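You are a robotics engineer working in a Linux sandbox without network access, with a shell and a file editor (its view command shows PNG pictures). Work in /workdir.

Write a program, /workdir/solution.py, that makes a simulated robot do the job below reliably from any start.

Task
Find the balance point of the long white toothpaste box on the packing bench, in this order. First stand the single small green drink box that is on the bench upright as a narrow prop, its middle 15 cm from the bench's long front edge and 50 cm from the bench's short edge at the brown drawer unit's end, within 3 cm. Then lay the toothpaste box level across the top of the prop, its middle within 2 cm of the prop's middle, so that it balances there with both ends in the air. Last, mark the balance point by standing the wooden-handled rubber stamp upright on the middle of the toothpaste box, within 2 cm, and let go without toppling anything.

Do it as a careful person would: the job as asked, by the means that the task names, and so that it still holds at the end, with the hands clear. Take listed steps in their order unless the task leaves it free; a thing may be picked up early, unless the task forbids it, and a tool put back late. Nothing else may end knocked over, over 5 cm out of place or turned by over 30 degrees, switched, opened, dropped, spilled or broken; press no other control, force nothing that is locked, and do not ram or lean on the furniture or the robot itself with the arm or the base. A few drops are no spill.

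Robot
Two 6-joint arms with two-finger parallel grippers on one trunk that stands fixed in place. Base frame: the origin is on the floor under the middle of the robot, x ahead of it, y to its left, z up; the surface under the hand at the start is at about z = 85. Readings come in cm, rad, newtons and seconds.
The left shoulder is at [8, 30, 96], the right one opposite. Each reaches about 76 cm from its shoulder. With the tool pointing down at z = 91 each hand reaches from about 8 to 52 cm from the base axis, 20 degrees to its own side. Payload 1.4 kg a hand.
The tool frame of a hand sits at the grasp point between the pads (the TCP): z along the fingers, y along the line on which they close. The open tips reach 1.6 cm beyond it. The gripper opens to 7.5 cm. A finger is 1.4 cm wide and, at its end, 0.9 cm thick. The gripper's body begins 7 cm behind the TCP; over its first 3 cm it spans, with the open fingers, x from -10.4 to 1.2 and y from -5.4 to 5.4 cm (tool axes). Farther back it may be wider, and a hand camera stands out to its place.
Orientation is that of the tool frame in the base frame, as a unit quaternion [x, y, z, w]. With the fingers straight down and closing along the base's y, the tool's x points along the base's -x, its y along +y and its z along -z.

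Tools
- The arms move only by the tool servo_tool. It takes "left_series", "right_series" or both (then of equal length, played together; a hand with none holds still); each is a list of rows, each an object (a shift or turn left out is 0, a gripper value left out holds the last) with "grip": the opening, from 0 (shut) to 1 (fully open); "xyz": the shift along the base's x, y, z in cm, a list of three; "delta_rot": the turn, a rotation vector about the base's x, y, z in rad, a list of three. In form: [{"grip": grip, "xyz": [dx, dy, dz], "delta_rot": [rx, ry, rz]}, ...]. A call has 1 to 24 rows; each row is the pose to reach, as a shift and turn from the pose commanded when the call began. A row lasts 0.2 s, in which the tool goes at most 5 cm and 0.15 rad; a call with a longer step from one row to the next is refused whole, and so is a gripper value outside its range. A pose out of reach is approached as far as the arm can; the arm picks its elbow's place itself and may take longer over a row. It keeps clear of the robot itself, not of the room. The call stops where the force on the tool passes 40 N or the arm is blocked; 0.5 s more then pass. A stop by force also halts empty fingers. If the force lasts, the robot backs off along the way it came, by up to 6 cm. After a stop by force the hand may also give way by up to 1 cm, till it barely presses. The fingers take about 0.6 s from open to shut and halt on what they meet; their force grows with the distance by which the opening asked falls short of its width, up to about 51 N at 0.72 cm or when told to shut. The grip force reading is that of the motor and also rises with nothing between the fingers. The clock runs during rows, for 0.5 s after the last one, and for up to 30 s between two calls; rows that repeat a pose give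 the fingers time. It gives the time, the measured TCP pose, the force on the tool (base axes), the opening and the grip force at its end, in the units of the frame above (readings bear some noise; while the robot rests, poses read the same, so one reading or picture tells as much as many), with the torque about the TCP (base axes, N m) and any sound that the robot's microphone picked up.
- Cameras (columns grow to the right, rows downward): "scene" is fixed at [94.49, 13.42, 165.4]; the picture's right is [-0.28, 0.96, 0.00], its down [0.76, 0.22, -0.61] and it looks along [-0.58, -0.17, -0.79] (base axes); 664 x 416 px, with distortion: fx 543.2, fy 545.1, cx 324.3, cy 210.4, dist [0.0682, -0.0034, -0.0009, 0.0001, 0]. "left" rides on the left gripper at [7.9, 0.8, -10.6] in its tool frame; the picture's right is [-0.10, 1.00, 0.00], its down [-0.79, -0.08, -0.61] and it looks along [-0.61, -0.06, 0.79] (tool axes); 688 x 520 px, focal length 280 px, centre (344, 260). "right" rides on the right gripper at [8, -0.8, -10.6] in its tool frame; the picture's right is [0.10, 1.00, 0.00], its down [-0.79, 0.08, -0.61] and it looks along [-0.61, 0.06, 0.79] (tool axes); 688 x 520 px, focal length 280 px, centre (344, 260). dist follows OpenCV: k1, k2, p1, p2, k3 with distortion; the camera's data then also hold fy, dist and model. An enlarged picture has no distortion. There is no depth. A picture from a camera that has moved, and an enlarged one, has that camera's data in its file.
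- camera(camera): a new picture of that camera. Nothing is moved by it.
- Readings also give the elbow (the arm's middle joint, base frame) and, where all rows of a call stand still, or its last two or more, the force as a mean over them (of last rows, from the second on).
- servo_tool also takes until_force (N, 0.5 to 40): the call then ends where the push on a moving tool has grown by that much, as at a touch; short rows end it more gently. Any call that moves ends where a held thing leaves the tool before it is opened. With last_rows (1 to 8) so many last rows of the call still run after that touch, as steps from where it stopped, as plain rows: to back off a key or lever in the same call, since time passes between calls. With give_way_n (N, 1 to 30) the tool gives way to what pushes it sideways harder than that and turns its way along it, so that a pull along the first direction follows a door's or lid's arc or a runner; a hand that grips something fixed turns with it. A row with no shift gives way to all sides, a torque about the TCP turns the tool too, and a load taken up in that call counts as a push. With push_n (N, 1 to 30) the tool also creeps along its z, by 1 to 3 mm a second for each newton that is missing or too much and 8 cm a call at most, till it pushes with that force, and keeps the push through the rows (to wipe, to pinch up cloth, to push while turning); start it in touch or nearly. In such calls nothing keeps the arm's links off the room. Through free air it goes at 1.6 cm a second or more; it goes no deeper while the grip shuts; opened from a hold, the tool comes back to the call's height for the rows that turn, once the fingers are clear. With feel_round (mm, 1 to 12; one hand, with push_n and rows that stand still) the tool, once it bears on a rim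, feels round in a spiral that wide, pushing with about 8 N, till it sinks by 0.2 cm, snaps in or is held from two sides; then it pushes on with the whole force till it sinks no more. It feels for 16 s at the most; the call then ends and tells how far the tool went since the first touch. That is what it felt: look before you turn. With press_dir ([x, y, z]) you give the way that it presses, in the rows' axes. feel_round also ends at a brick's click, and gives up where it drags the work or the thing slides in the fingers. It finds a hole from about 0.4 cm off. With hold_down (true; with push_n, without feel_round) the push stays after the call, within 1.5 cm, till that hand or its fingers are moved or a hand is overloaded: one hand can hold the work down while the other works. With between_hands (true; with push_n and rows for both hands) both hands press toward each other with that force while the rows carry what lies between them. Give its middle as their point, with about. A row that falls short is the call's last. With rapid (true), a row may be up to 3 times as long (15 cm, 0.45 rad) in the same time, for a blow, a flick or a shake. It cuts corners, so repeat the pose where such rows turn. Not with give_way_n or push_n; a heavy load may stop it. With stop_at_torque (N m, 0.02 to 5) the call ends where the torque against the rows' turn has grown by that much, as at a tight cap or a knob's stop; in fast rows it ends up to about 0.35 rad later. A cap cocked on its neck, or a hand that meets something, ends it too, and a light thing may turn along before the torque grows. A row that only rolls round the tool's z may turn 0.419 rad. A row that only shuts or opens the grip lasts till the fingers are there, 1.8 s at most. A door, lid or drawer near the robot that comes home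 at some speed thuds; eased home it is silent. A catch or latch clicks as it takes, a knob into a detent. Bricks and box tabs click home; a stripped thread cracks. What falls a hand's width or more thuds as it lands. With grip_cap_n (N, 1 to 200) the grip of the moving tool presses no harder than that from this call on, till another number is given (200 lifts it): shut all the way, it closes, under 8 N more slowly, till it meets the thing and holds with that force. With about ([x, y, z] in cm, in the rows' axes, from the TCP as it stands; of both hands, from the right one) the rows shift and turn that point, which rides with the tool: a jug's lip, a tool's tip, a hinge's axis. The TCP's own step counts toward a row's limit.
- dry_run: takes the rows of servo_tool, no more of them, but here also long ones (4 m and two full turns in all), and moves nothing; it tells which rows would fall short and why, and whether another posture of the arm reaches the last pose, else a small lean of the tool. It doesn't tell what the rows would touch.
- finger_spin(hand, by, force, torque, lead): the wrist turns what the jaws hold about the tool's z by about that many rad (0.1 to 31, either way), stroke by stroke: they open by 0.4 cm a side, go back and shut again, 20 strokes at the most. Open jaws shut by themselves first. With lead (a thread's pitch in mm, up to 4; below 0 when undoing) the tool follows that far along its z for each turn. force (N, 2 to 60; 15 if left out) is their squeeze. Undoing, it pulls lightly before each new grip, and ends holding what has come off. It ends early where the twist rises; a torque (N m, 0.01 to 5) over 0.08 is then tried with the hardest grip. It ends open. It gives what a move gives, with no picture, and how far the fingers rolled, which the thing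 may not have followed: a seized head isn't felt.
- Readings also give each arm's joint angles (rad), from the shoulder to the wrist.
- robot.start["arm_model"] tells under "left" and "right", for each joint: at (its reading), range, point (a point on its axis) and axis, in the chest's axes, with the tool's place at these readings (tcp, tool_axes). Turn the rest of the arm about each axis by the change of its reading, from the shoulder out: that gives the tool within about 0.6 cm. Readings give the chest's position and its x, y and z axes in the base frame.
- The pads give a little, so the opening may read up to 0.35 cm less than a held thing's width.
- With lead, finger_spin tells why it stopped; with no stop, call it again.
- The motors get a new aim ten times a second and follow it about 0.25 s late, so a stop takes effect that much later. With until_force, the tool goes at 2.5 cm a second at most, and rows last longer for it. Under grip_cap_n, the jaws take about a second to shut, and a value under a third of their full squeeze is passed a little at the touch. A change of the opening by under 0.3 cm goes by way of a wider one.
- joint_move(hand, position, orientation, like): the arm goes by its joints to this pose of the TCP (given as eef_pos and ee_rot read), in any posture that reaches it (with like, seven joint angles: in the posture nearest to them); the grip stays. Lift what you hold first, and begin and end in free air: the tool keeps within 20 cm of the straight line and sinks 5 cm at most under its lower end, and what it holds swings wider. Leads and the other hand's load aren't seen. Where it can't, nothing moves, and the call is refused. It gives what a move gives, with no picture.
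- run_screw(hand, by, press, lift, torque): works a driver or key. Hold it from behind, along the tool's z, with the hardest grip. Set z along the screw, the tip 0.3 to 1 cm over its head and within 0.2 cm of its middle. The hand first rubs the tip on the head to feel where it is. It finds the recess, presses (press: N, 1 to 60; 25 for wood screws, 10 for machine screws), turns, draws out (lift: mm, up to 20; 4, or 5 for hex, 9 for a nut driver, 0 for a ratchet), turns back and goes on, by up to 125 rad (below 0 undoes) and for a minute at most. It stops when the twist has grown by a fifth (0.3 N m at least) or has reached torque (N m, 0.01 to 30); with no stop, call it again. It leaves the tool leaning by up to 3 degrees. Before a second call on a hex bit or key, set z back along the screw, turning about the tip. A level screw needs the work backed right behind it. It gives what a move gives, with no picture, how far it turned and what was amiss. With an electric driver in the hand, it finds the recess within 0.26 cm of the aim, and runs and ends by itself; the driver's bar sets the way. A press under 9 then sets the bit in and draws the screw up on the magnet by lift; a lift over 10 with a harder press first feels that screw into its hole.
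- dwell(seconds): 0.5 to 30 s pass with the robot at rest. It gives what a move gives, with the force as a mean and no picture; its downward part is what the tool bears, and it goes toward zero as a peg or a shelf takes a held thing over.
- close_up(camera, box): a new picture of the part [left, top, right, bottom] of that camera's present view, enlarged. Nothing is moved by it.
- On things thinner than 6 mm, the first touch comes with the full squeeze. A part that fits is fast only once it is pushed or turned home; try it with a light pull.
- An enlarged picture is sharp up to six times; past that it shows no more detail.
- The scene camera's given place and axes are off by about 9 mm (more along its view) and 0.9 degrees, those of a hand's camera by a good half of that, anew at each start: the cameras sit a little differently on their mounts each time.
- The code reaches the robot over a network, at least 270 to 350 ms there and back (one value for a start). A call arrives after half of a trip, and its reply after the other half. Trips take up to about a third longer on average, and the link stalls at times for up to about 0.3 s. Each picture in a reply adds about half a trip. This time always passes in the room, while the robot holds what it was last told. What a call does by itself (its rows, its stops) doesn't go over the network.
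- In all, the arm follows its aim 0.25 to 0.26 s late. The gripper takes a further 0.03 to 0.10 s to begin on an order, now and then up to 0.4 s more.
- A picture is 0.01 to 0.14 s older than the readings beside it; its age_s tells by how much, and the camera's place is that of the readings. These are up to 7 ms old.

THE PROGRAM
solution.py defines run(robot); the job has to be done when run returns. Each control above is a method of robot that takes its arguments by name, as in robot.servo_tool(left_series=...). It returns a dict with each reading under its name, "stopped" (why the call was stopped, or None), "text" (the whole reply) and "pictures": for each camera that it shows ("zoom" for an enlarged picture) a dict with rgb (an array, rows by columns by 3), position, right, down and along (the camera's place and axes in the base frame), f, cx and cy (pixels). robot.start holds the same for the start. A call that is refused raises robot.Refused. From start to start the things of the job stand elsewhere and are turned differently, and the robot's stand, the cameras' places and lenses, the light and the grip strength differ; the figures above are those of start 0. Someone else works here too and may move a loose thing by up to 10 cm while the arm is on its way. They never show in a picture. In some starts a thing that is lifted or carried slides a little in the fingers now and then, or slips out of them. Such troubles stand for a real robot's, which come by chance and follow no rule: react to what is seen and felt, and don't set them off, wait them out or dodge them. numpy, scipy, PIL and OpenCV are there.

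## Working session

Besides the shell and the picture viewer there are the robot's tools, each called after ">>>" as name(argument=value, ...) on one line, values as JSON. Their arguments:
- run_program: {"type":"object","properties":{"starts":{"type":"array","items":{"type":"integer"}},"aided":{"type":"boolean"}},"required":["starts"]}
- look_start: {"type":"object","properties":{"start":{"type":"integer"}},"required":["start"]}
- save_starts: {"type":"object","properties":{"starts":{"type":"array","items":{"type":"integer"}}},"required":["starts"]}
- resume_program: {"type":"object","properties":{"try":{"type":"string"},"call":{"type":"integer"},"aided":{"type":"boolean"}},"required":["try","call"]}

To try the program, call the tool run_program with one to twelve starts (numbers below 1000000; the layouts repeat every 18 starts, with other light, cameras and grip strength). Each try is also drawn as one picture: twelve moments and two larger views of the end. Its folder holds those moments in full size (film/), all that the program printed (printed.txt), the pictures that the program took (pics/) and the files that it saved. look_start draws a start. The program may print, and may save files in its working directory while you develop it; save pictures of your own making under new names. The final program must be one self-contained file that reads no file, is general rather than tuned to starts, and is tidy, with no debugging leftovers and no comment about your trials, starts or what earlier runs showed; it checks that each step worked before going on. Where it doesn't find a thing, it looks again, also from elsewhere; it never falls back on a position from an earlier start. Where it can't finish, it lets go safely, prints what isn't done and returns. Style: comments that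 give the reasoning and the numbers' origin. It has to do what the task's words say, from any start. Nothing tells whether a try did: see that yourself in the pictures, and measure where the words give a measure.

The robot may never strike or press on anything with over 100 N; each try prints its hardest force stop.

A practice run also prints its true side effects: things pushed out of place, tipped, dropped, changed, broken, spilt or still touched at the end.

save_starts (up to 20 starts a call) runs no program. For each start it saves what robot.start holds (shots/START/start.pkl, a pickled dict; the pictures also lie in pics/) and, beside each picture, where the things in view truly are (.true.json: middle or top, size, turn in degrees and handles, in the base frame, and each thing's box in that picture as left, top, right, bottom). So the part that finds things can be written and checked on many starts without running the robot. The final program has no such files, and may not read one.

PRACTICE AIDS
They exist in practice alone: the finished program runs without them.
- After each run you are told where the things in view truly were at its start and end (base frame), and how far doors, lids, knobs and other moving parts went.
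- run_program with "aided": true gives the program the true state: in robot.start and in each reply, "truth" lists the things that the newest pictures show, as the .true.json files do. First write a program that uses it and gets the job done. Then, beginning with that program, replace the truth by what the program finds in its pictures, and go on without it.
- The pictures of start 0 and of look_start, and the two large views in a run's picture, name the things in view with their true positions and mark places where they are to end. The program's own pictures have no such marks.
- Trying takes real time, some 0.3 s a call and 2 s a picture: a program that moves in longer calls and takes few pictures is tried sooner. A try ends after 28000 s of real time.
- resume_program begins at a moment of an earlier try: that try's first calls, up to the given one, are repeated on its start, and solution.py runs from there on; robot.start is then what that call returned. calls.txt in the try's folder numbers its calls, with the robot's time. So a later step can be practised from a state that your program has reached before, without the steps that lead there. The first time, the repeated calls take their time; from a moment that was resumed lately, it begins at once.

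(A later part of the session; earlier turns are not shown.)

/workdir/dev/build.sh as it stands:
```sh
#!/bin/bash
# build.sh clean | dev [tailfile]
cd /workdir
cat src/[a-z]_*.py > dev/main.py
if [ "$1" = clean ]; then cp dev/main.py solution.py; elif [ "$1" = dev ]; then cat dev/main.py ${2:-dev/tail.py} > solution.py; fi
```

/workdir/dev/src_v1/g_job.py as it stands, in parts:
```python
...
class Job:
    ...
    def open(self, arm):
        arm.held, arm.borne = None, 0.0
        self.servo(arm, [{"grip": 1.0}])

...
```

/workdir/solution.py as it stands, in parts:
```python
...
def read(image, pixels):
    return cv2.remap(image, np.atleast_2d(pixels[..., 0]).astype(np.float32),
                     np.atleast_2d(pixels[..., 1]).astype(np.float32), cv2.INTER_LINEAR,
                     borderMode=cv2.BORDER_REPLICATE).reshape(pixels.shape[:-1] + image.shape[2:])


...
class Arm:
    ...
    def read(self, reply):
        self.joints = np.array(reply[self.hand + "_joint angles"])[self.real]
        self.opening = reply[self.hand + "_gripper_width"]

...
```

```bash
cd /workdir; cat src/f_plan.py
```

```text
# -------------------------------------------------------------------------------------- planning

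class Setback(Exception):
    """A step did not work; the job goes on from a new look."""


class Goal:
    """Where a thing is to rest: on a support's middle, or at a spot on the bench (a function, as estimates change)."""

    def __init__(self, support=None, spot=None, turns=None):
        self.support, self.spot, self.fixed_turns = support, spot, turns

    def point(self):
        return np.r_[self.support.pose()[:2, 3], self.support.top()] if self.support else self.spot()

    def pose(self, kind, turn, height=0.0):
        return pose(turn, self.point() + (kind.drop(turn) + height) * Z)

    def turns(self, kind, T):
        """The turns in which a thing that now has pose T may rest here, each with a cost."""
        if self.fixed_turns:
            return [(0.0, turn) for turn in self.fixed_turns]
        level = settled(kind, T, 0)[:3, :3]
        ways = [(0, level)]
        if abs(level[2, 2]) < 0.9:
            # It lies on a side, and the shortest turn stands it up. At a pinch the toothpaste box balances as it lies.
            ways = [(0, rotation(unit(np.cross(level[:, 2], Z)) * lean(level)) @ level)]
            ways += [(25, level)] * (kind is PASTE)
        turns = [(cost, rotation(yaw * Z) @ turn) for cost, turn in ways for yaw in np.arange(0, 360, 15) * DEG]
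        # Lengthwise on its support a thing has the most to stand on.
        along = self.support.pose()[:3, 0] if self.support else np.zeros(3)
        return [(cost + 1 - (turn[:, 0] @ along) ** 2, turn) for cost, turn in turns]


Plan = namedtuple("Plan", "cost arm thing goal grasp width turn")    # grasp: the thing's pose in the tool


class Planner:
    """Chooses grips, placings and routes that the arms can reach with room to spare."""
    BACK, LIFT = 7.0, 3.5   # the hand comes in along its fingers from this far; things are lifted and lowered by this
    FAR = 2.8               # the room kept on the way, where the hand trails its command by up to 1 cm
    # The plate that carries the arms, the mast and the shoulders, as the scene camera shows them.
    TRUNK = [Solid.box((28, 92, 10), (4, 0, 81)), Solid.box((10, 10, 80), (-2, 0, 125)),
             Solid.box((10, 10, 14), (7, 30, 93)), Solid.box((10, 10, 14), (7, -30, 93))]
    # The bench's top. Its rear half is stocked with goods up to 12 cm tall; a scale stands 81 cm from the short edge.
    TOP = Solid.box((80, 300, 10), (40, -50, -5))
    STOCK = [Solid.box((40, 300, 12), (59, -50, 6)), Solid.box((40, 100, 6), (45, -131, 3))]

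    def __init__(self, world, near, berth):
        """`near` is the room kept where the cameras guide the hand; the other goods get `berth` on top of that."""
        self.world, self.near, self.padded = world, near, Solid.box(PINK.size + 2 * berth)

    def on_bench(self, solids):
        """Solids given from the corner of the bench's front and short edges; cautiously, till these are found."""
        world = self.world
        front = world.front.pose() if world.front else pose(place=(20, 0, BENCH_Z))
        corner = front @ pose(place=(inverse(front) @ world.end.pose())[1, 3] * Y if world.end else 60 * Y)
        return [solid.at(corner) for solid in solids]

    def obstacles(self, arm, but=()):
        other = [solid for a in self.world.arms.values() if a is not arm for solid in a.solids()]
        things = self.world.solids(but=[*but, arm.held, *self.world.goods])
        goods = [self.padded.at(thing.pose()) for thing in self.world.goods]
        return self.on_bench([self.TOP] + self.STOCK) + self.TRUNK + other + things + goods

    def gaps(self, arm, joints, obstacles, opening=OPEN, laden=False):
        """The room between the arm and each obstacle. The fingers are seen by their camera and need 8 mm less."""
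        T, fingers, hand, links = arm.skin(joints, opening)
        points = [fingers, hand, links] + ([apply(T @ arm.grasp, arm.held.kind.skin)] if laden else [])
        extra = np.concatenate([np.full(len(p), e) for p, e in zip(points, (0.8, 0, -arm.LINK / 2, 0))])
        return (distances(np.vstack(points), obstacles) + extra).min(1)

    def room(self, arm, joints, obstacles):
        """The least room round the arm at these joints, with its fingers and load as they are now."""
        return self.gaps(arm, joints, obstacles, arm.opening, bool(arm.held)).min()

    def room_at(self, arm, tool, margin=3 * Arm.MARGIN):
        """The same with the tool at this pose; none if that is out of reach."""
        joints = arm.solve(tool, arm.joints, margin)
        return -np.inf if joints is None else self.room(arm, joints, self.obstacles(arm))

    def backed(self, tool):
        return tool @ pose(place=-self.BACK * Z)

    def way_out(self, arm):
        """The pose nearby that gives a hand the most room, and to which it can go without coming closer to anything."""
        obstacles, tool = self.obstacles(arm), arm.pose()
        least = min(self.room(arm, arm.joints, obstacles), 2) - 0.2

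        def merit(T):
            goal = arm.solve(T, arm.joints, Arm.MARGIN)
            if goal is None or any(self.room(arm, q, obstacles) < least for q in np.linspace(arm.joints, goal, 8)):
                return -np.inf
            return min(self.room(arm, goal, obstacles), self.FAR + 1) - 0.05 * apart(T, self.backed(tool))[0]

        return max([tool] + [nudge(tool, shift) for shift in grid(*[span(6, 2)] * 3)], key=merit)

    def stance_cost(self, arm, tool, obstacles):
        """The cost of taking or leaving a thing with the tool at this pose; infinite if that cannot be done."""
        joints, seed = [], None
        if tool[2, 3] - 15 * tool[2, 2] < BENCH_Z + 6:      # the gripper's motor would come down to the bench
            return np.inf
        for T in (tool, self.backed(tool), nudge(tool, self.LIFT * Z)):
            seed = arm.solve(T, seed)
            if seed is None:
                return np.inf
            joints.append(seed)
        gaps = np.min([self.gaps(arm, q, obstacles) for q in joints + [(joints[0] + joints[1]) / 2]], axis=0)
        if gaps.min() < self.near:
            return np.inf
        return max(map(arm.strain, joints)) + 0.3 * np.sum(np.maximum(0, 3.5 - gaps) ** 2)

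    def picks(self, thing, T, but=(), also=()):
        """The ways to take a thing that rests at pose T, as (cost, arm, grasp, width); `also` are further obstacles."""
        floor = T[2, 3] - thing.kind.drop(T)
        for arm in self.world.arms.values():
            obstacles = self.obstacles(arm, [*but, thing]) + [solid.at(T) for solid in thing.kind.solids] + list(also)
            across = 0.08 * max(0, -arm.side * T[1, 3])     # an arm that reaches across passes over the other things
            for (point, line, width, cost), side in itertools.product(thing.kind.grips(T[:3, :3]), (-1, 1)):
                point, line = apply(T, point), side * T[:3, :3] @ line
                point[2] = max(point[2], floor + 2.4)       # the tips reach 1.6 cm beyond the TCP
                heading = np.arctan2(line[1], line[0]) - np.pi / 2
                for tilt in np.array([40, 50, 30, 35, 45, 55, 20, 10, 0, -10, -20, -30, -40, -50]) * DEG:
                    tool = tool_pose(point, heading, tilt)
                    # What spoilt a grip once, such as the hand's hiding the thing, may well do so again.
                    failures = sum(off_by(tool, before, 8) < 1.5 for before in thing.tried)
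                    total = cost + across + 2 * failures + self.stance_cost(arm, tool, obstacles)
                    if total < np.inf:
                        yield total, arm, inverse(tool) @ T, width

    def best(self, thing, T, goal, picks, but=(), enough=0.0):
        """The cheapest plan that joins one of the picks to the goal (or the first that costs less than `enough`)."""
        kind, best, known = thing.kind, None, {}
        neighbours = self.world.solids(but=[*but, thing, goal.support])
        turns = [(cost, turn) for cost, turn in goal.turns(kind, T)
                 if distances(apply(goal.pose(kind, turn), kind.skin), neighbours).min() > self.near]
        obstacles = {arm: self.obstacles(arm, [*but, thing]) for arm in self.world.arms.values()}
        picks = sorted(picks, key=lambda pick: pick[0])
        for (pick_cost, arm, grasp, width), (turn_cost, turn) in itertools.product(picks, turns):
            if best and (best.cost < enough or pick_cost + turn_cost > best.cost):
                continue
            tool = goal.pose(kind, turn) @ inverse(grasp)
            key = arm, *(tool[:3] * [20, 20, 20, 2]).round().ravel()
            if key not in known:
                known[key] = self.stance_cost(arm, tool, obstacles[arm])
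            cost = pick_cost + turn_cost + known[key]
            if cost < (best.cost if best else np.inf):
                best = Plan(cost, arm, thing, goal, grasp, width, turn)
        return best

    def plan(self, thing, goal):
        """A plan that brings the thing to its goal; failing that, one that clears the way or sets it down handier."""
        world, T = self.world, thing.pose()
        stack = [other for other in world.resting() if other in world.stack]
        bare = [other for other in stack if not any(load.support is other for load in stack)]
        if thing not in bare:
            return self.plan_aside(next(other for other in bare if other.support))
        picks = list(self.picks(thing, T))
        plan = self.best(thing, T, goal, picks)
        if plan:    # a thing that is needed later must not be shut in by this one
            placed = [solid.at(goal.pose(thing.kind, plan.turn)) for solid in thing.kind.solids]
            for later in stack[stack.index(thing) + 1:]:
                if not any(self.picks(later, later.pose(), [thing], placed)):
                    return self.plan_aside(later) or plan
            return plan
        in_the_way = (other for other in bare[::-1] if other not in (thing, goal.support)
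                      and self.best(thing, T, goal, self.picks(thing, T, [other]), [other], np.inf))
        return (picks and self.plan_aside(thing, picks, onward=goal)
                or next(filter(None, (self.plan_aside(other, away_from=thing) for other in in_the_way)), None))

    def free_spots(self, thing, near, away_from=None):
        """Spots on the front of the bench, clear of the other things and of the prop's place; nearest first."""
        world, radius = self.world, np.linalg.norm(thing.kind.size[:2]) / 2
        spots = apply(world.front.pose(), grid(np.arange(10, 24, 4), np.arange(-30, 38, 4), [0]))
        room = distances(spots + Z, world.solids(but=[thing]) + self.on_bench(self.STOCK)).min(0) - radius
        for place in [world.prop_place()] + ([away_from.pose()[:3, 3]] if away_from else []):
            room = np.minimum(room, np.linalg.norm((spots - place)[:, :2], axis=1) - radius - 10)
        order = np.argsort(np.linalg.norm(spots - near, axis=1) - 3 * np.minimum(room, 8))
        return [spots[k] for k in order if room[k] > 2]

    def plan_aside(self, thing, picks=None, onward=None, away_from=None, T=None):
        """A plan that sets the thing down on a free spot; with `onward`, so that it can go on to that goal."""
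        T = thing.pose() if T is None else T
        picks = picks or list(self.picks(thing, T))
        level = settled(thing.kind, T, 0)[:3, :3]
        plain = [rotation(yaw * Z) @ level for yaw in np.arange(0, 360, 30) * DEG]
        for spot in self.free_spots(thing, T[:3, 3], away_from)[:24:4]:
            if not onward:      # the proper way up if that can be done, else as it lies
                plan = (self.best(thing, T, Goal(spot=spot.copy), picks)
                        or self.best(thing, T, Goal(spot=spot.copy, turns=plain), picks))
                if plan:
                    return plan
                continue
            plans = []
            for turn in plain:
                plan = self.best(thing, T, Goal(spot=spot.copy, turns=[turn]), picks)
                there = plan and plan.goal.pose(thing.kind, turn)
                second = plan and self.best(thing, there, onward, self.picks(thing, there), enough=4)
                if second:
                    plans.append(plan._replace(cost=plan.cost + second.cost))
            if plans:
                return min(plans, key=lambda plan: plan.cost)
        return None

    def route(self, arm, goal):
        """Joints that lead to the goal's in straight lines with room to spare, by up to two waypoints; or None."""
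        obstacles, ends = self.obstacles(arm), [arm.joints, goal]

        def needed(joints):
            # The ends may be closer to things than the way between them; the room grows with the distance from them.
            return min(self.FAR, *(gap + 0.12 * apart(arm.pose(joints), T)[0] for T, gap in tight))

        first, last = (arm.pose(joints) for joints in ends)
        tight = [(T, self.room(arm, joints, obstacles) - 0.3) for T, joints in zip((first, last), ends)]
        stops, half_turn = list(ends), rotvec(last[:3, :3] @ first[:3, :3].T) / 2
        for share, turn, height, back in itertools.product((0, 0.5, 1), range(3), (7, 12, 18, 24, 31), (0, 10)):
            place = first[:3, 3] + share * (last[:3, 3] - first[:3, 3]) - back * X
            place[2] = BENCH_Z + height
            joints = arm.solve(pose(rotation(turn * half_turn) @ first[:3, :3], place), (ends[0] + ends[1]) / 2, 0.08)
            if joints is not None and self.room(arm, joints, obstacles) > self.FAR:
                stops.append(joints)
        poses, known = [arm.pose(joints) for joints in stops], {}

        def length(a, b):
            return np.dot(apart(poses[a], poses[b]), (1, 12)) + 3

        def clear(a, b):
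            if (a, b) not in known:
                line = np.linspace(stops[a], stops[b], int(length(a, b) / 2) + 2)[1:]
                middle_first = line[np.argsort(abs(np.linspace(-1, 1, len(line))))]
                known[a, b] = all(self.room(arm, joints, obstacles) > needed(joints) for joints in middle_first)
            return known[a, b]

        lengths = np.array([[length(a, b) for b in range(len(stops))] for a in range(len(stops))])
        ways = [(0, *between, 1) for n in range(3) for between in itertools.permutations(range(2, len(stops)), n)]
        for way in sorted(ways, key=lambda way: lengths[way[:-1], way[1:]].sum()):
            if all(known.get(leg, True) for leg in zip(way, way[1:])) and all(clear(*leg) for leg in zip(way, way[1:])):
                return [stops[k] for k in way[1:]]
        return None
```

```bash
cd /workdir; wc src/g_job.py; sed -n 1,330p src/g_job.py
```

```text
  429  2491 21507 src/g_job.py

# ---------------------------------------------------------------------------------------- the job

class Job:
    ROUNDS = 14     # three steps, and room for repeating or undoing each of them a few times
    # Poses of the left hand (the right one's are their mirror images) as (TCP, heading, tilt). At home a hand is out of
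    # the other's way and sees the prop's place from the side; the rest are for finding what is hidden from there.
    HOME = ((38, 34, 113), -38, 53)
    LOOKOUTS = [((42, 24, 110), -25, 35), ((36, 30, 108), 0, 30), ((34, 14, 108), -10, 30)]
    END_LOOKOUTS = [((40, 30, 107), 20, 25), ((44, 38, 106), 35, 25), ((36, 42, 108), 15, 25), ((42, 46, 107), 45, 30)]

    def __init__(self, robot):
        self.robot, self.world = robot, World(robot)
        self.arms = list(self.world.arms.values())
        # The cameras guide the hand to about 3 mm and place the other goods to about 8 mm.
        # The close planner is for when the usual room cannot be had.
        self.planner, self.close_planner = Planner(self.world, 1.2, 0.8), Planner(self.world, 0.5, 0.0)
        world = self.world
        # Each step with what is accepted of it: the task's 3, 2 and 2 cm, less the estimate's doubt.
        self.steps = [(world.drink, Goal(spot=world.prop_place), 1.9), (world.paste, Goal(world.drink), 1.1),
                      (world.stamp, Goal(world.paste), 1.2)]
        self.unfitted, self.uncalibrated = list(self.arms), list(self.arms)
        self.idle_rounds = 0    # how many in a row have not got as far as a plan

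    # ---- moving

    def servo(self, arm, rows, **options):
        reply = self.robot.servo_tool(**{arm.hand + "_series": rows}, **options)
        stopped = reply["stopped"]
        if stopped:     # the command falls back to where the arm is; time for the fingers to shut if they are empty
            reply, arm.borne = self.robot.dwell(seconds=1.5), 0.0
        for each in self.arms:
            each.read(reply)
        if arm.held and arm.opening < 1:    # the thinnest part of any of the things is 1.4 cm
            thing, arm.held, arm.borne = arm.held, None, 0.0
            thing.node = None
            raise Setback(f"the {thing.kind.name} slipped out of the fingers")
        if stopped:
            raise Setback(f"the {arm.hand} arm was stopped: {stopped}")

    def move(self, arm, goal, pace=2.5, weight=None):
        """Go by the difference from the readings to the goal's joints, in a straight line, at most `pace` cm a row.

        As only differences are commanded, what the command already allows for sag and friction is kept.
        """
        weight = arm.borne if weight is None else weight
        start, end = arm.joints + arm.droop(arm.joints, arm.borne), goal + arm.droop(goal, weight)
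        arm.borne = weight
        line = [arm.chain(joints)[0] for joints in np.linspace(start, end, 9)]
        length = 8 * max(off_by(a, b, 30) for a, b in zip(line, line[1:]))
        # Easing in and out makes the fastest row 1.5 times the mean; a turn of 0.15 rad counts as 4.5 cm.
        shares = np.linspace(0, 1, int(1.5 * length / pace) + 2)
        poses = [arm.chain(start + share * share * (3 - 2 * share) * (end - start))[0] for share in shares]
        for first in range(0, len(poses) - 1, 24):      # a call takes 24 rows
            origin, *rest = poses[first:first + 25]
            self.servo(arm, [{"xyz": (T[:3, 3] - origin[:3, 3]).tolist(),
                              "delta_rot": rotvec(T[:3, :3] @ origin[:3, :3].T).tolist()} for T in rest])

    def joints_for(self, arm, T):
        joints = arm.solve(T, arm.joints, Arm.MARGIN)
        if joints is None:
            raise Setback(f"a pose is out of the {arm.hand} arm's reach")
        return joints

    def reach(self, arm, T, within=0.8, pace=1.5, weight=None):
        """A straight move, repeated while the joints' friction leaves it more than `within` cm short."""
        goal, push = self.joints_for(arm, T), 0
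        for repeat in range(4):
            self.move(arm, goal, pace, weight)
            miss, push = off_by(arm.pose(), T, 12), push + goal - arm.joints
            if miss < within:
                return
            if repeat and miss > 1.5:   # friction alone holds the tool back by about 1 cm
                self.move(arm, arm.joints - push)
                raise Setback(f"the {arm.hand} hand met something")

    def travel(self, arm, T):
        # On a planned route the arm may change to the posture that the plans reckon with: the one nearest to its first.
        goal = arm.solve(T)
        goal = self.joints_for(arm, T) if goal is None else goal
        route = self.planner.route(arm, goal)
        if not route:
            self.reach(arm, self.planner.way_out(arm))
            route = self.planner.route(arm, goal)
        if not route:
            raise Setback(f"no clear way for the {arm.hand} arm")
        for joints in route:
            self.reach(arm, arm.pose(joints), 1.2, 2.5 if arm.held else 3.5)

    def visit(self, arm, post):
        (x, y, z), heading, tilt = post
        T = tool_pose((x, arm.side * y, z), arm.side * heading * DEG, tilt * DEG)
        if off_by(arm.pose(), T, 30) > 5:
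            self.travel(arm, T)

    def go_home(self):
        for arm in sorted(self.arms, key=lambda arm: arm.side * arm.pose()[1, 3]):
            self.visit(arm, self.HOME)

    def release(self, arm, pressed=0.0):
        """Open the hand and draw it back along its fingers; failing room for that, by any other way."""
        arm.held, arm.borne = None, 0.0
        # After a touch the command lies below the hand, by the push and by 1 cm of friction. Left so, it would sink.
        self.servo(arm, [{"grip": 1.0}, {"xyz": [0, 0, min(pressed, 2.5) + 1]}])
        back = self.planner.backed(arm.pose())
        self.reach(arm, back if self.planner.room_at(arm, back, Arm.MARGIN) > 0.3 else self.planner.way_out(arm))

    # ---- looking

    def cameras(self, first=None):
        names = [arm.hand for arm in self.arms if arm not in self.uncalibrated] + ["scene"]
        return sorted(names, key=lambda name: first is None or name != first.hand)

    def views(self, points, first=None):
        return [self.world.look(name, points) for name in self.cameras(first)]

    def missing(self):
        return [thing for thing in self.world.stack if not thing.node]

    def search(self, names, doubt=0.12):
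        """Look for the things whose places are unknown. `doubt` turns down what is only seen half hidden."""
        world = self.world
        views = self.missing() and [world.look(name) for name in names]
        for below, thing in zip([None] + world.stack, world.stack):
            if not thing.node and world.end and below in world.resting():
                world.find_on(thing, below, self.views(below.pose()[:3, 3] + grid((-9, 9), (-9, 9), (0, 12))))
            if not thing.node:
                world.find(thing, views, self.cameras(), doubt)

    def take_stock(self, name):
        """Look for the bench's front edge and for all the things with one camera."""
        world = self.world
        if not world.front:
            world.find_front(world.look(name))
        self.search([name])
        world.find_goods(world.look(name))

    def ready_camera(self, arm):
        """Measure a hand camera's mount and pose if that is still to be done. Tells whether it can be relied on."""
        if arm in self.unfitted and self.world.fit_mount(arm, self.robot.camera(camera=arm.hand)["pictures"][arm.hand]):
            self.unfitted.remove(arm)
        if arm in self.uncalibrated and len(self.world.resting()) > 1 and self.world.calibrate(arm.hand):
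            self.uncalibrated.remove(arm)
        return arm not in self.uncalibrated

    def survey(self):
        """With the hands at home, look for all that is unknown; then from ever other places, till nothing is."""
        world = self.world
        for post, arm in itertools.product([self.HOME] + self.LOOKOUTS, self.arms):
            if world.front and not self.missing() and not self.uncalibrated:
                break
            self.visit(arm, post)
            if self.missing() or not world.front:
                self.take_stock("scene")
            if self.ready_camera(arm):
                self.take_stock(arm.hand)
            self.visit(arm, self.HOME)
        self.search(self.cameras(), doubt=0.0)
        if not world.front or self.missing() or self.uncalibrated:
            raise Setback("not found: " + ", ".join([thing.kind.name for thing in self.missing()]
                                                    + ["the bench's front edge"] * (not world.front)
                                                    + ["landmarks for a hand's camera"] * bool(self.uncalibrated)))
        left = world.arms["left"]
        for post in self.END_LOOKOUTS:
            if not world.end:
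                self.visit(left, post)
                view = world.look("left")
                world.confirm(world.resting(), [view])
                world.find_end(view)
        self.visit(left, self.HOME)
        if not world.end:
            raise Setback("not found: the bench's short edge")

    def check(self, thing, views):
        """Is a resting thing still about where it was? If not, its place and that of all on top of it are forgotten."""
        world = self.world
        if thing.node and not (world.confirm([thing], views) or world.relocate(thing, views, thing.pose(), 2.8)):
            thing.node = None
        for above in world.stack:
            if above.support and not above.support.node:
                above.node, above.support = None, None
        return bool(thing.node)

    def review(self):
        """See from where the hands are now whether all is where it is thought to be, and search for what is not."""
        world = self.world
        things = world.resting()
        if things:
            framed = [thing for thing in things if thing in world.stack] or things
            seen = world.confirm(things, self.views(np.vstack([thing.corners() for thing in framed])))
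            for thing in world.stack:
                if thing in world.resting() and thing not in seen:
                    self.check(thing, self.views(thing.corners()))
        self.search(self.cameras())

    def measure_grasp(self, arm):
        self.world.relocate_held(arm, self.views(apply(arm.pose() @ arm.grasp, arm.held.kind.skin), arm))

    def watch(self, arm, goal):
        """Measure the held thing, and in the same pictures what it is to be put on."""
        world, thing = self.world, arm.held
        points = apply(arm.pose() @ arm.grasp, thing.kind.skin)
        views = self.views(np.vstack([points, goal.support.corners() if goal.support else goal.point()]), arm)
        if goal.support and not self.check(goal.support, views):
            raise Setback(f"what the {thing.kind.name} is to be put on is not where it was")
        world.confirm([other for other in world.resting() if other is not goal.support], views)
        # On the bench it can be set down by feel.
        if not world.relocate_held(arm, views) and goal.support:
            raise Setback(f"the {thing.kind.name} is not seen in the fingers")

    # ---- taking and placing

    def aim(self, plan, planned):
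        """Look at the thing again, as it may be moved at any time, and give the tool's pose for taking it."""
        thing = plan.thing
        if not self.world.relocate(thing, self.views(thing.corners(), plan.arm), thing.pose()):
            thing.node = None
        if not thing.node or off_by(thing.pose(), planned, 6) > 2.5:
            raise Setback(f"the {thing.kind.name} is not where it was")
        return thing.pose() @ inverse(plan.grasp)

    def approach(self, plan, planned):
        """Bring the open hand before the thing, with a look from above all things first."""
        arm, backed = plan.arm, self.planner.backed
        tool = planned @ inverse(plan.grasp)
        high = backed(tool)
        high[2, 3] = max(high[2, 3] + 3, BENCH_Z + 17)
        if self.planner.room_at(arm, high) > Planner.FAR:
            self.travel(arm, high)
            tool = self.aim(plan, planned)
        self.travel(arm, backed(tool))
        for _ in range(2):
            tool = self.aim(plan, planned)
            if off_by(arm.pose(), backed(tool), 12) < 0.6:
                break
            self.reach(arm, backed(tool), 0.4)
        return tool

    def pick(self, plan):
        arm, thing, planned = plan.arm, plan.thing, plan.thing.pose()
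        thing.tried.append(planned @ inverse(plan.grasp))
        tool = self.approach(plan, planned)
        try:
            self.reach(arm, nudge(tool, 0.7 * Z), 0.4)
            for _ in range(3):
                tool = self.aim(plan, planned)
                # Off the line between the pads, one finger would push it before the other closes.
                miss = (inverse(arm.pose()) @ tool)[:3, 3]
                if abs(miss[1]) < 0.3 and np.linalg.norm(miss) < 0.55:
                    break
                self.reach(arm, tool, 0.25)
            self.servo(arm, [{"grip": 0.0}], grip_cap_n=thing.kind.squeeze)
            if not -1.2 < arm.opening - plan.width < 0.6:
                raise Setback(f"the fingers did not close on the {thing.kind.name}")
        except Setback:
            self.release(arm)
            raise
        arm.held, thing.support, thing.handled, thing.tried = thing, None, True, []
        arm.grasp = arm.seat = gripped = thing.kind.seated(inverse(arm.pose()) @ thing.pose(), plan.grasp)
        self.reach(arm, nudge(arm.pose(), Planner.LIFT * Z), weight=thing.kind.weight)
        self.measure_grasp(arm)
        if apart(arm.grasp, gripped)[0] > 1.5:      # the pads reach about 2.5 cm down the sides of the things
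            self.set_down_here(arm)
            raise Setback(f"the {thing.kind.name} slid in the fingers")

    def line_up(self, arm, goal, turn, height):
        """Bring the held thing squarely over its goal, as the cameras see it."""
        kind = arm.held.kind
        for _ in range(4):
            T, aim = arm.pose() @ arm.grasp, goal.pose(kind, turn, height)
            if aside(T, aim) < 0.35 and abs(T[2, 3] - aim[2, 3]) < 0.5 and lean(T @ inverse(aim)) < 2 * DEG:
                return
            self.reach(arm, aim @ inverse(arm.grasp), 0.25)
            self.watch(arm, goal)
        if not self.squarely_over(arm, goal, turn):
            raise Setback(f"the {kind.name} would not line up with its place")

    def squarely_over(self, arm, goal, turn):
        """Would the held thing stay if let go here? The least steady, the drink box, falls at a lean of 18 degrees."""
        T, aim = arm.pose() @ arm.grasp, goal.pose(arm.held.kind, turn)
        return aside(T, aim) < (0.9 if goal.support else 1.5) and lean(T @ inverse(aim)) < 7 * DEG

    def lower(self, arm, goal, turn):
        """Sink in small steps till the hand stalls, and give its lag. The force reading is too rough for this."""
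        kind, pressed = arm.held.kind, 0.0
        while True:
            aim, before = goal.pose(kind, turn) @ inverse(arm.grasp), arm.pose()[2, 3]
            gap = before - aim[2, 3]
            # The arm gives 1 to 2 N a cm, so this is a push of about 1 N; away from the goal, lag may be mere friction.
            if pressed > (0.45 if gap < 0.3 else 1.4):
                return pressed
            if gap < -1.5:
                raise Setback(f"the {kind.name} met nothing to rest on")
            aim[2, 3] = before - 0.5
            self.move(arm, self.joints_for(arm, aim))
            pressed = max(0.0, pressed + arm.pose()[2, 3] - aim[2, 3])

    def place(self, arm, goal, turn):
        thing, last_gap, pressed = arm.held, np.inf, 0.0
        self.travel(arm, goal.pose(thing.kind, turn, Planner.LIFT) @ inverse(arm.grasp))
        self.watch(arm, goal)
        self.line_up(arm, goal, turn, 2.5)
        self.line_up(arm, goal, turn, 1.0)
        for _ in range(4):
            pressed += self.lower(arm, goal, turn)
            # Let the support take most of the weight, or the arm would spring up while the fingers open.
            self.move(arm, arm.joints, weight=0.3 * thing.kind.weight)
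            self.watch(arm, goal)
            T = arm.pose() @ arm.grasp
            gap = T[2, 3] - goal.pose(thing.kind, turn)[2, 3]
            if not self.squarely_over(arm, goal, turn):
                self.reach(arm, nudge(arm.pose(), 1.5 * Z), weight=thing.kind.weight)
                self.watch(arm, goal)
                self.line_up(arm, goal, turn, 1.0)
                gap, pressed = np.inf, 0.0
            elif gap < 0.3 or last_gap - 0.15 < gap < 1:    # it is seen to rest, or a second push gets it no lower
                thing.support = goal.support
                thing.put(T)
                return self.release(arm, pressed)
            last_gap = gap
        raise Setback(f"the {thing.kind.name} would not come to rest")

    def carry_out(self, plan):
        arm = plan.arm
        self.pick(plan)
        # It sits a little differently in the fingers than was planned, so another turn may now be the best.
        plan = self.close_planner.best(plan.thing, arm.pose() @ arm.grasp, plan.goal, [(0, arm, arm.grasp, 0)]) or plan
        self.place(arm, plan.goal, plan.turn)

    def free_hand(self, arm):
```

```bash
cd /workdir; sed -n '331,$p' src/g_job.py
```

```text
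        """Put down what the hand still holds after a setback, and leave the fingers open."""
        thing = arm.held
        if thing:
            points = apply(arm.pose() @ arm.grasp, thing.kind.skin)
            if distances(points, self.planner.obstacles(arm)).min() < 2:
                self.reach(arm, nudge(arm.pose(), 2.5 * Z), weight=thing.kind.weight)
            self.review()
            self.measure_grasp(arm)
            plan = self.close_planner.plan_aside(thing, [(0, arm, arm.grasp, 0)], T=arm.pose() @ arm.grasp)
            if not plan:
                raise Setback(f"no place to put the {thing.kind.name} down")
            self.place(arm, plan.goal, plan.turn)
        elif arm.opening < OPEN - 0.3:
            self.release(arm)

    def set_down_here(self, arm):
        """Lower the held thing onto whatever is under it, and let go."""
        if arm.held:
            thing, T, pressed = arm.held, arm.pose() @ arm.grasp, 0.0
            with suppress(Setback):
                pressed = self.lower(arm, Goal(spot=np.r_[T[:2, 3], BENCH_Z].copy), T[:3, :3])
            thing.put(arm.pose() @ arm.grasp)
            try:
                self.release(arm, pressed)
            finally:
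                thing.node = None       # it may well have toppled

    # ---- the whole

    def undone(self):
        """The steps from the first that does not hold."""
        for k, (thing, goal, tolerance) in enumerate(self.steps):
            if not (self.world.end and thing in self.world.resting() and thing.support is goal.support):
                return self.steps[k:]
            # What already bears a load is not undone for a difference that may be the estimate's own.
            tolerance += 0.5 * any(other.support is thing for other in self.world.stack)
            T = thing.pose()
            upright = thing.kind is PASTE or abs(T[2, 2]) > 0.98
            if not upright or aside(T, pose(place=goal.point())) > tolerance:
                return self.steps[k:]
        return []

    def round(self):
        """Look, and take one step. Tells whether all holds with the hands at home."""
        self.idle_rounds += 1
        for arm in self.arms:
            self.free_hand(arm)
        self.review()
        self.go_home()
        if not self.undone():
            self.review()
        self.survey()
        if not self.undone():
            return True
        thing, goal, _ = self.undone()[0]
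        plan = self.planner.plan(thing, goal) or self.close_planner.plan(thing, goal)
        if not plan:
            raise Setback(f"no way found to move the {thing.kind.name}")
        self.idle_rounds = 0
        self.carry_out(plan)
        return False

    def attempt(self, step, *arguments):
        try:
            return step(*arguments)
        except (Setback, self.robot.Refused) as setback:
            print("Setback:", setback)
            return False

    def rise(self, arm):
        """The hands begin among the things, which are not known yet: straight up first."""
        self.move(arm, self.joints_for(arm, nudge(arm.pose(), 9 * Z)))

    def do(self):
        pictures = self.robot.start["pictures"]
        self.unfitted = [arm for arm in self.arms if not self.world.fit_mount(arm, pictures[arm.hand])]
        for arm in self.arms:
            self.attempt(self.rise, arm)
        self.attempt(self.go_home)
        for _ in range(self.ROUNDS):
            if self.attempt(self.round):
                return
            if self.idle_rounds == 4:       # more looks will not help: something is off the bench or out of reach
                break
        for arm in self.arms:
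            self.attempt(self.free_hand, arm)
            self.attempt(self.set_down_here, arm)
        self.attempt(self.review)
        self.attempt(self.go_home)


def run(robot):
    job = Job(robot)
    job.do()
    undone = [thing.kind.name for thing, _, _ in job.undone()]
    if undone:
        print("Not done: the placing of the " + ", the ".join(undone) + ".")
    else:
        print("Done: the toothpaste box balances on the prop, and the stamp stands on its middle.")
```

```bash
cd /workdir; export OMP_NUM_THREADS=1 OPENBLAS_NUM_THREADS=1; dev/build.sh clean; rm -rf dev/src_v10; cp -r src dev/src_v10; cp solution.py dev/clean_v10.py; diff dev/clean_v9.py solution.py; python -c "import ast;ast.parse(open('solution.py').read())" && echo ok
```

```text
369,370c369,370
<         faces = face_points(self.BLOCK, eye, [(-0.8, -0.4, 0.4, 0.8), (-0.6, 0.6), (0.4,)], self.BLOCK_MIDDLE)
<         # The knob counts twice: it is plain wood from every side, whereas the block bears a label.
---
>         # The knob counts twice: it is plain wood from every side. The block's long sides may show a white label.
>         faces = face_points(self.BLOCK, eye, [(-0.8, -0.4, 0.4, 0.8), (-0.6, 0.6), (0.4,)], self.BLOCK_MIDDLE, (0, 2))
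ok
```

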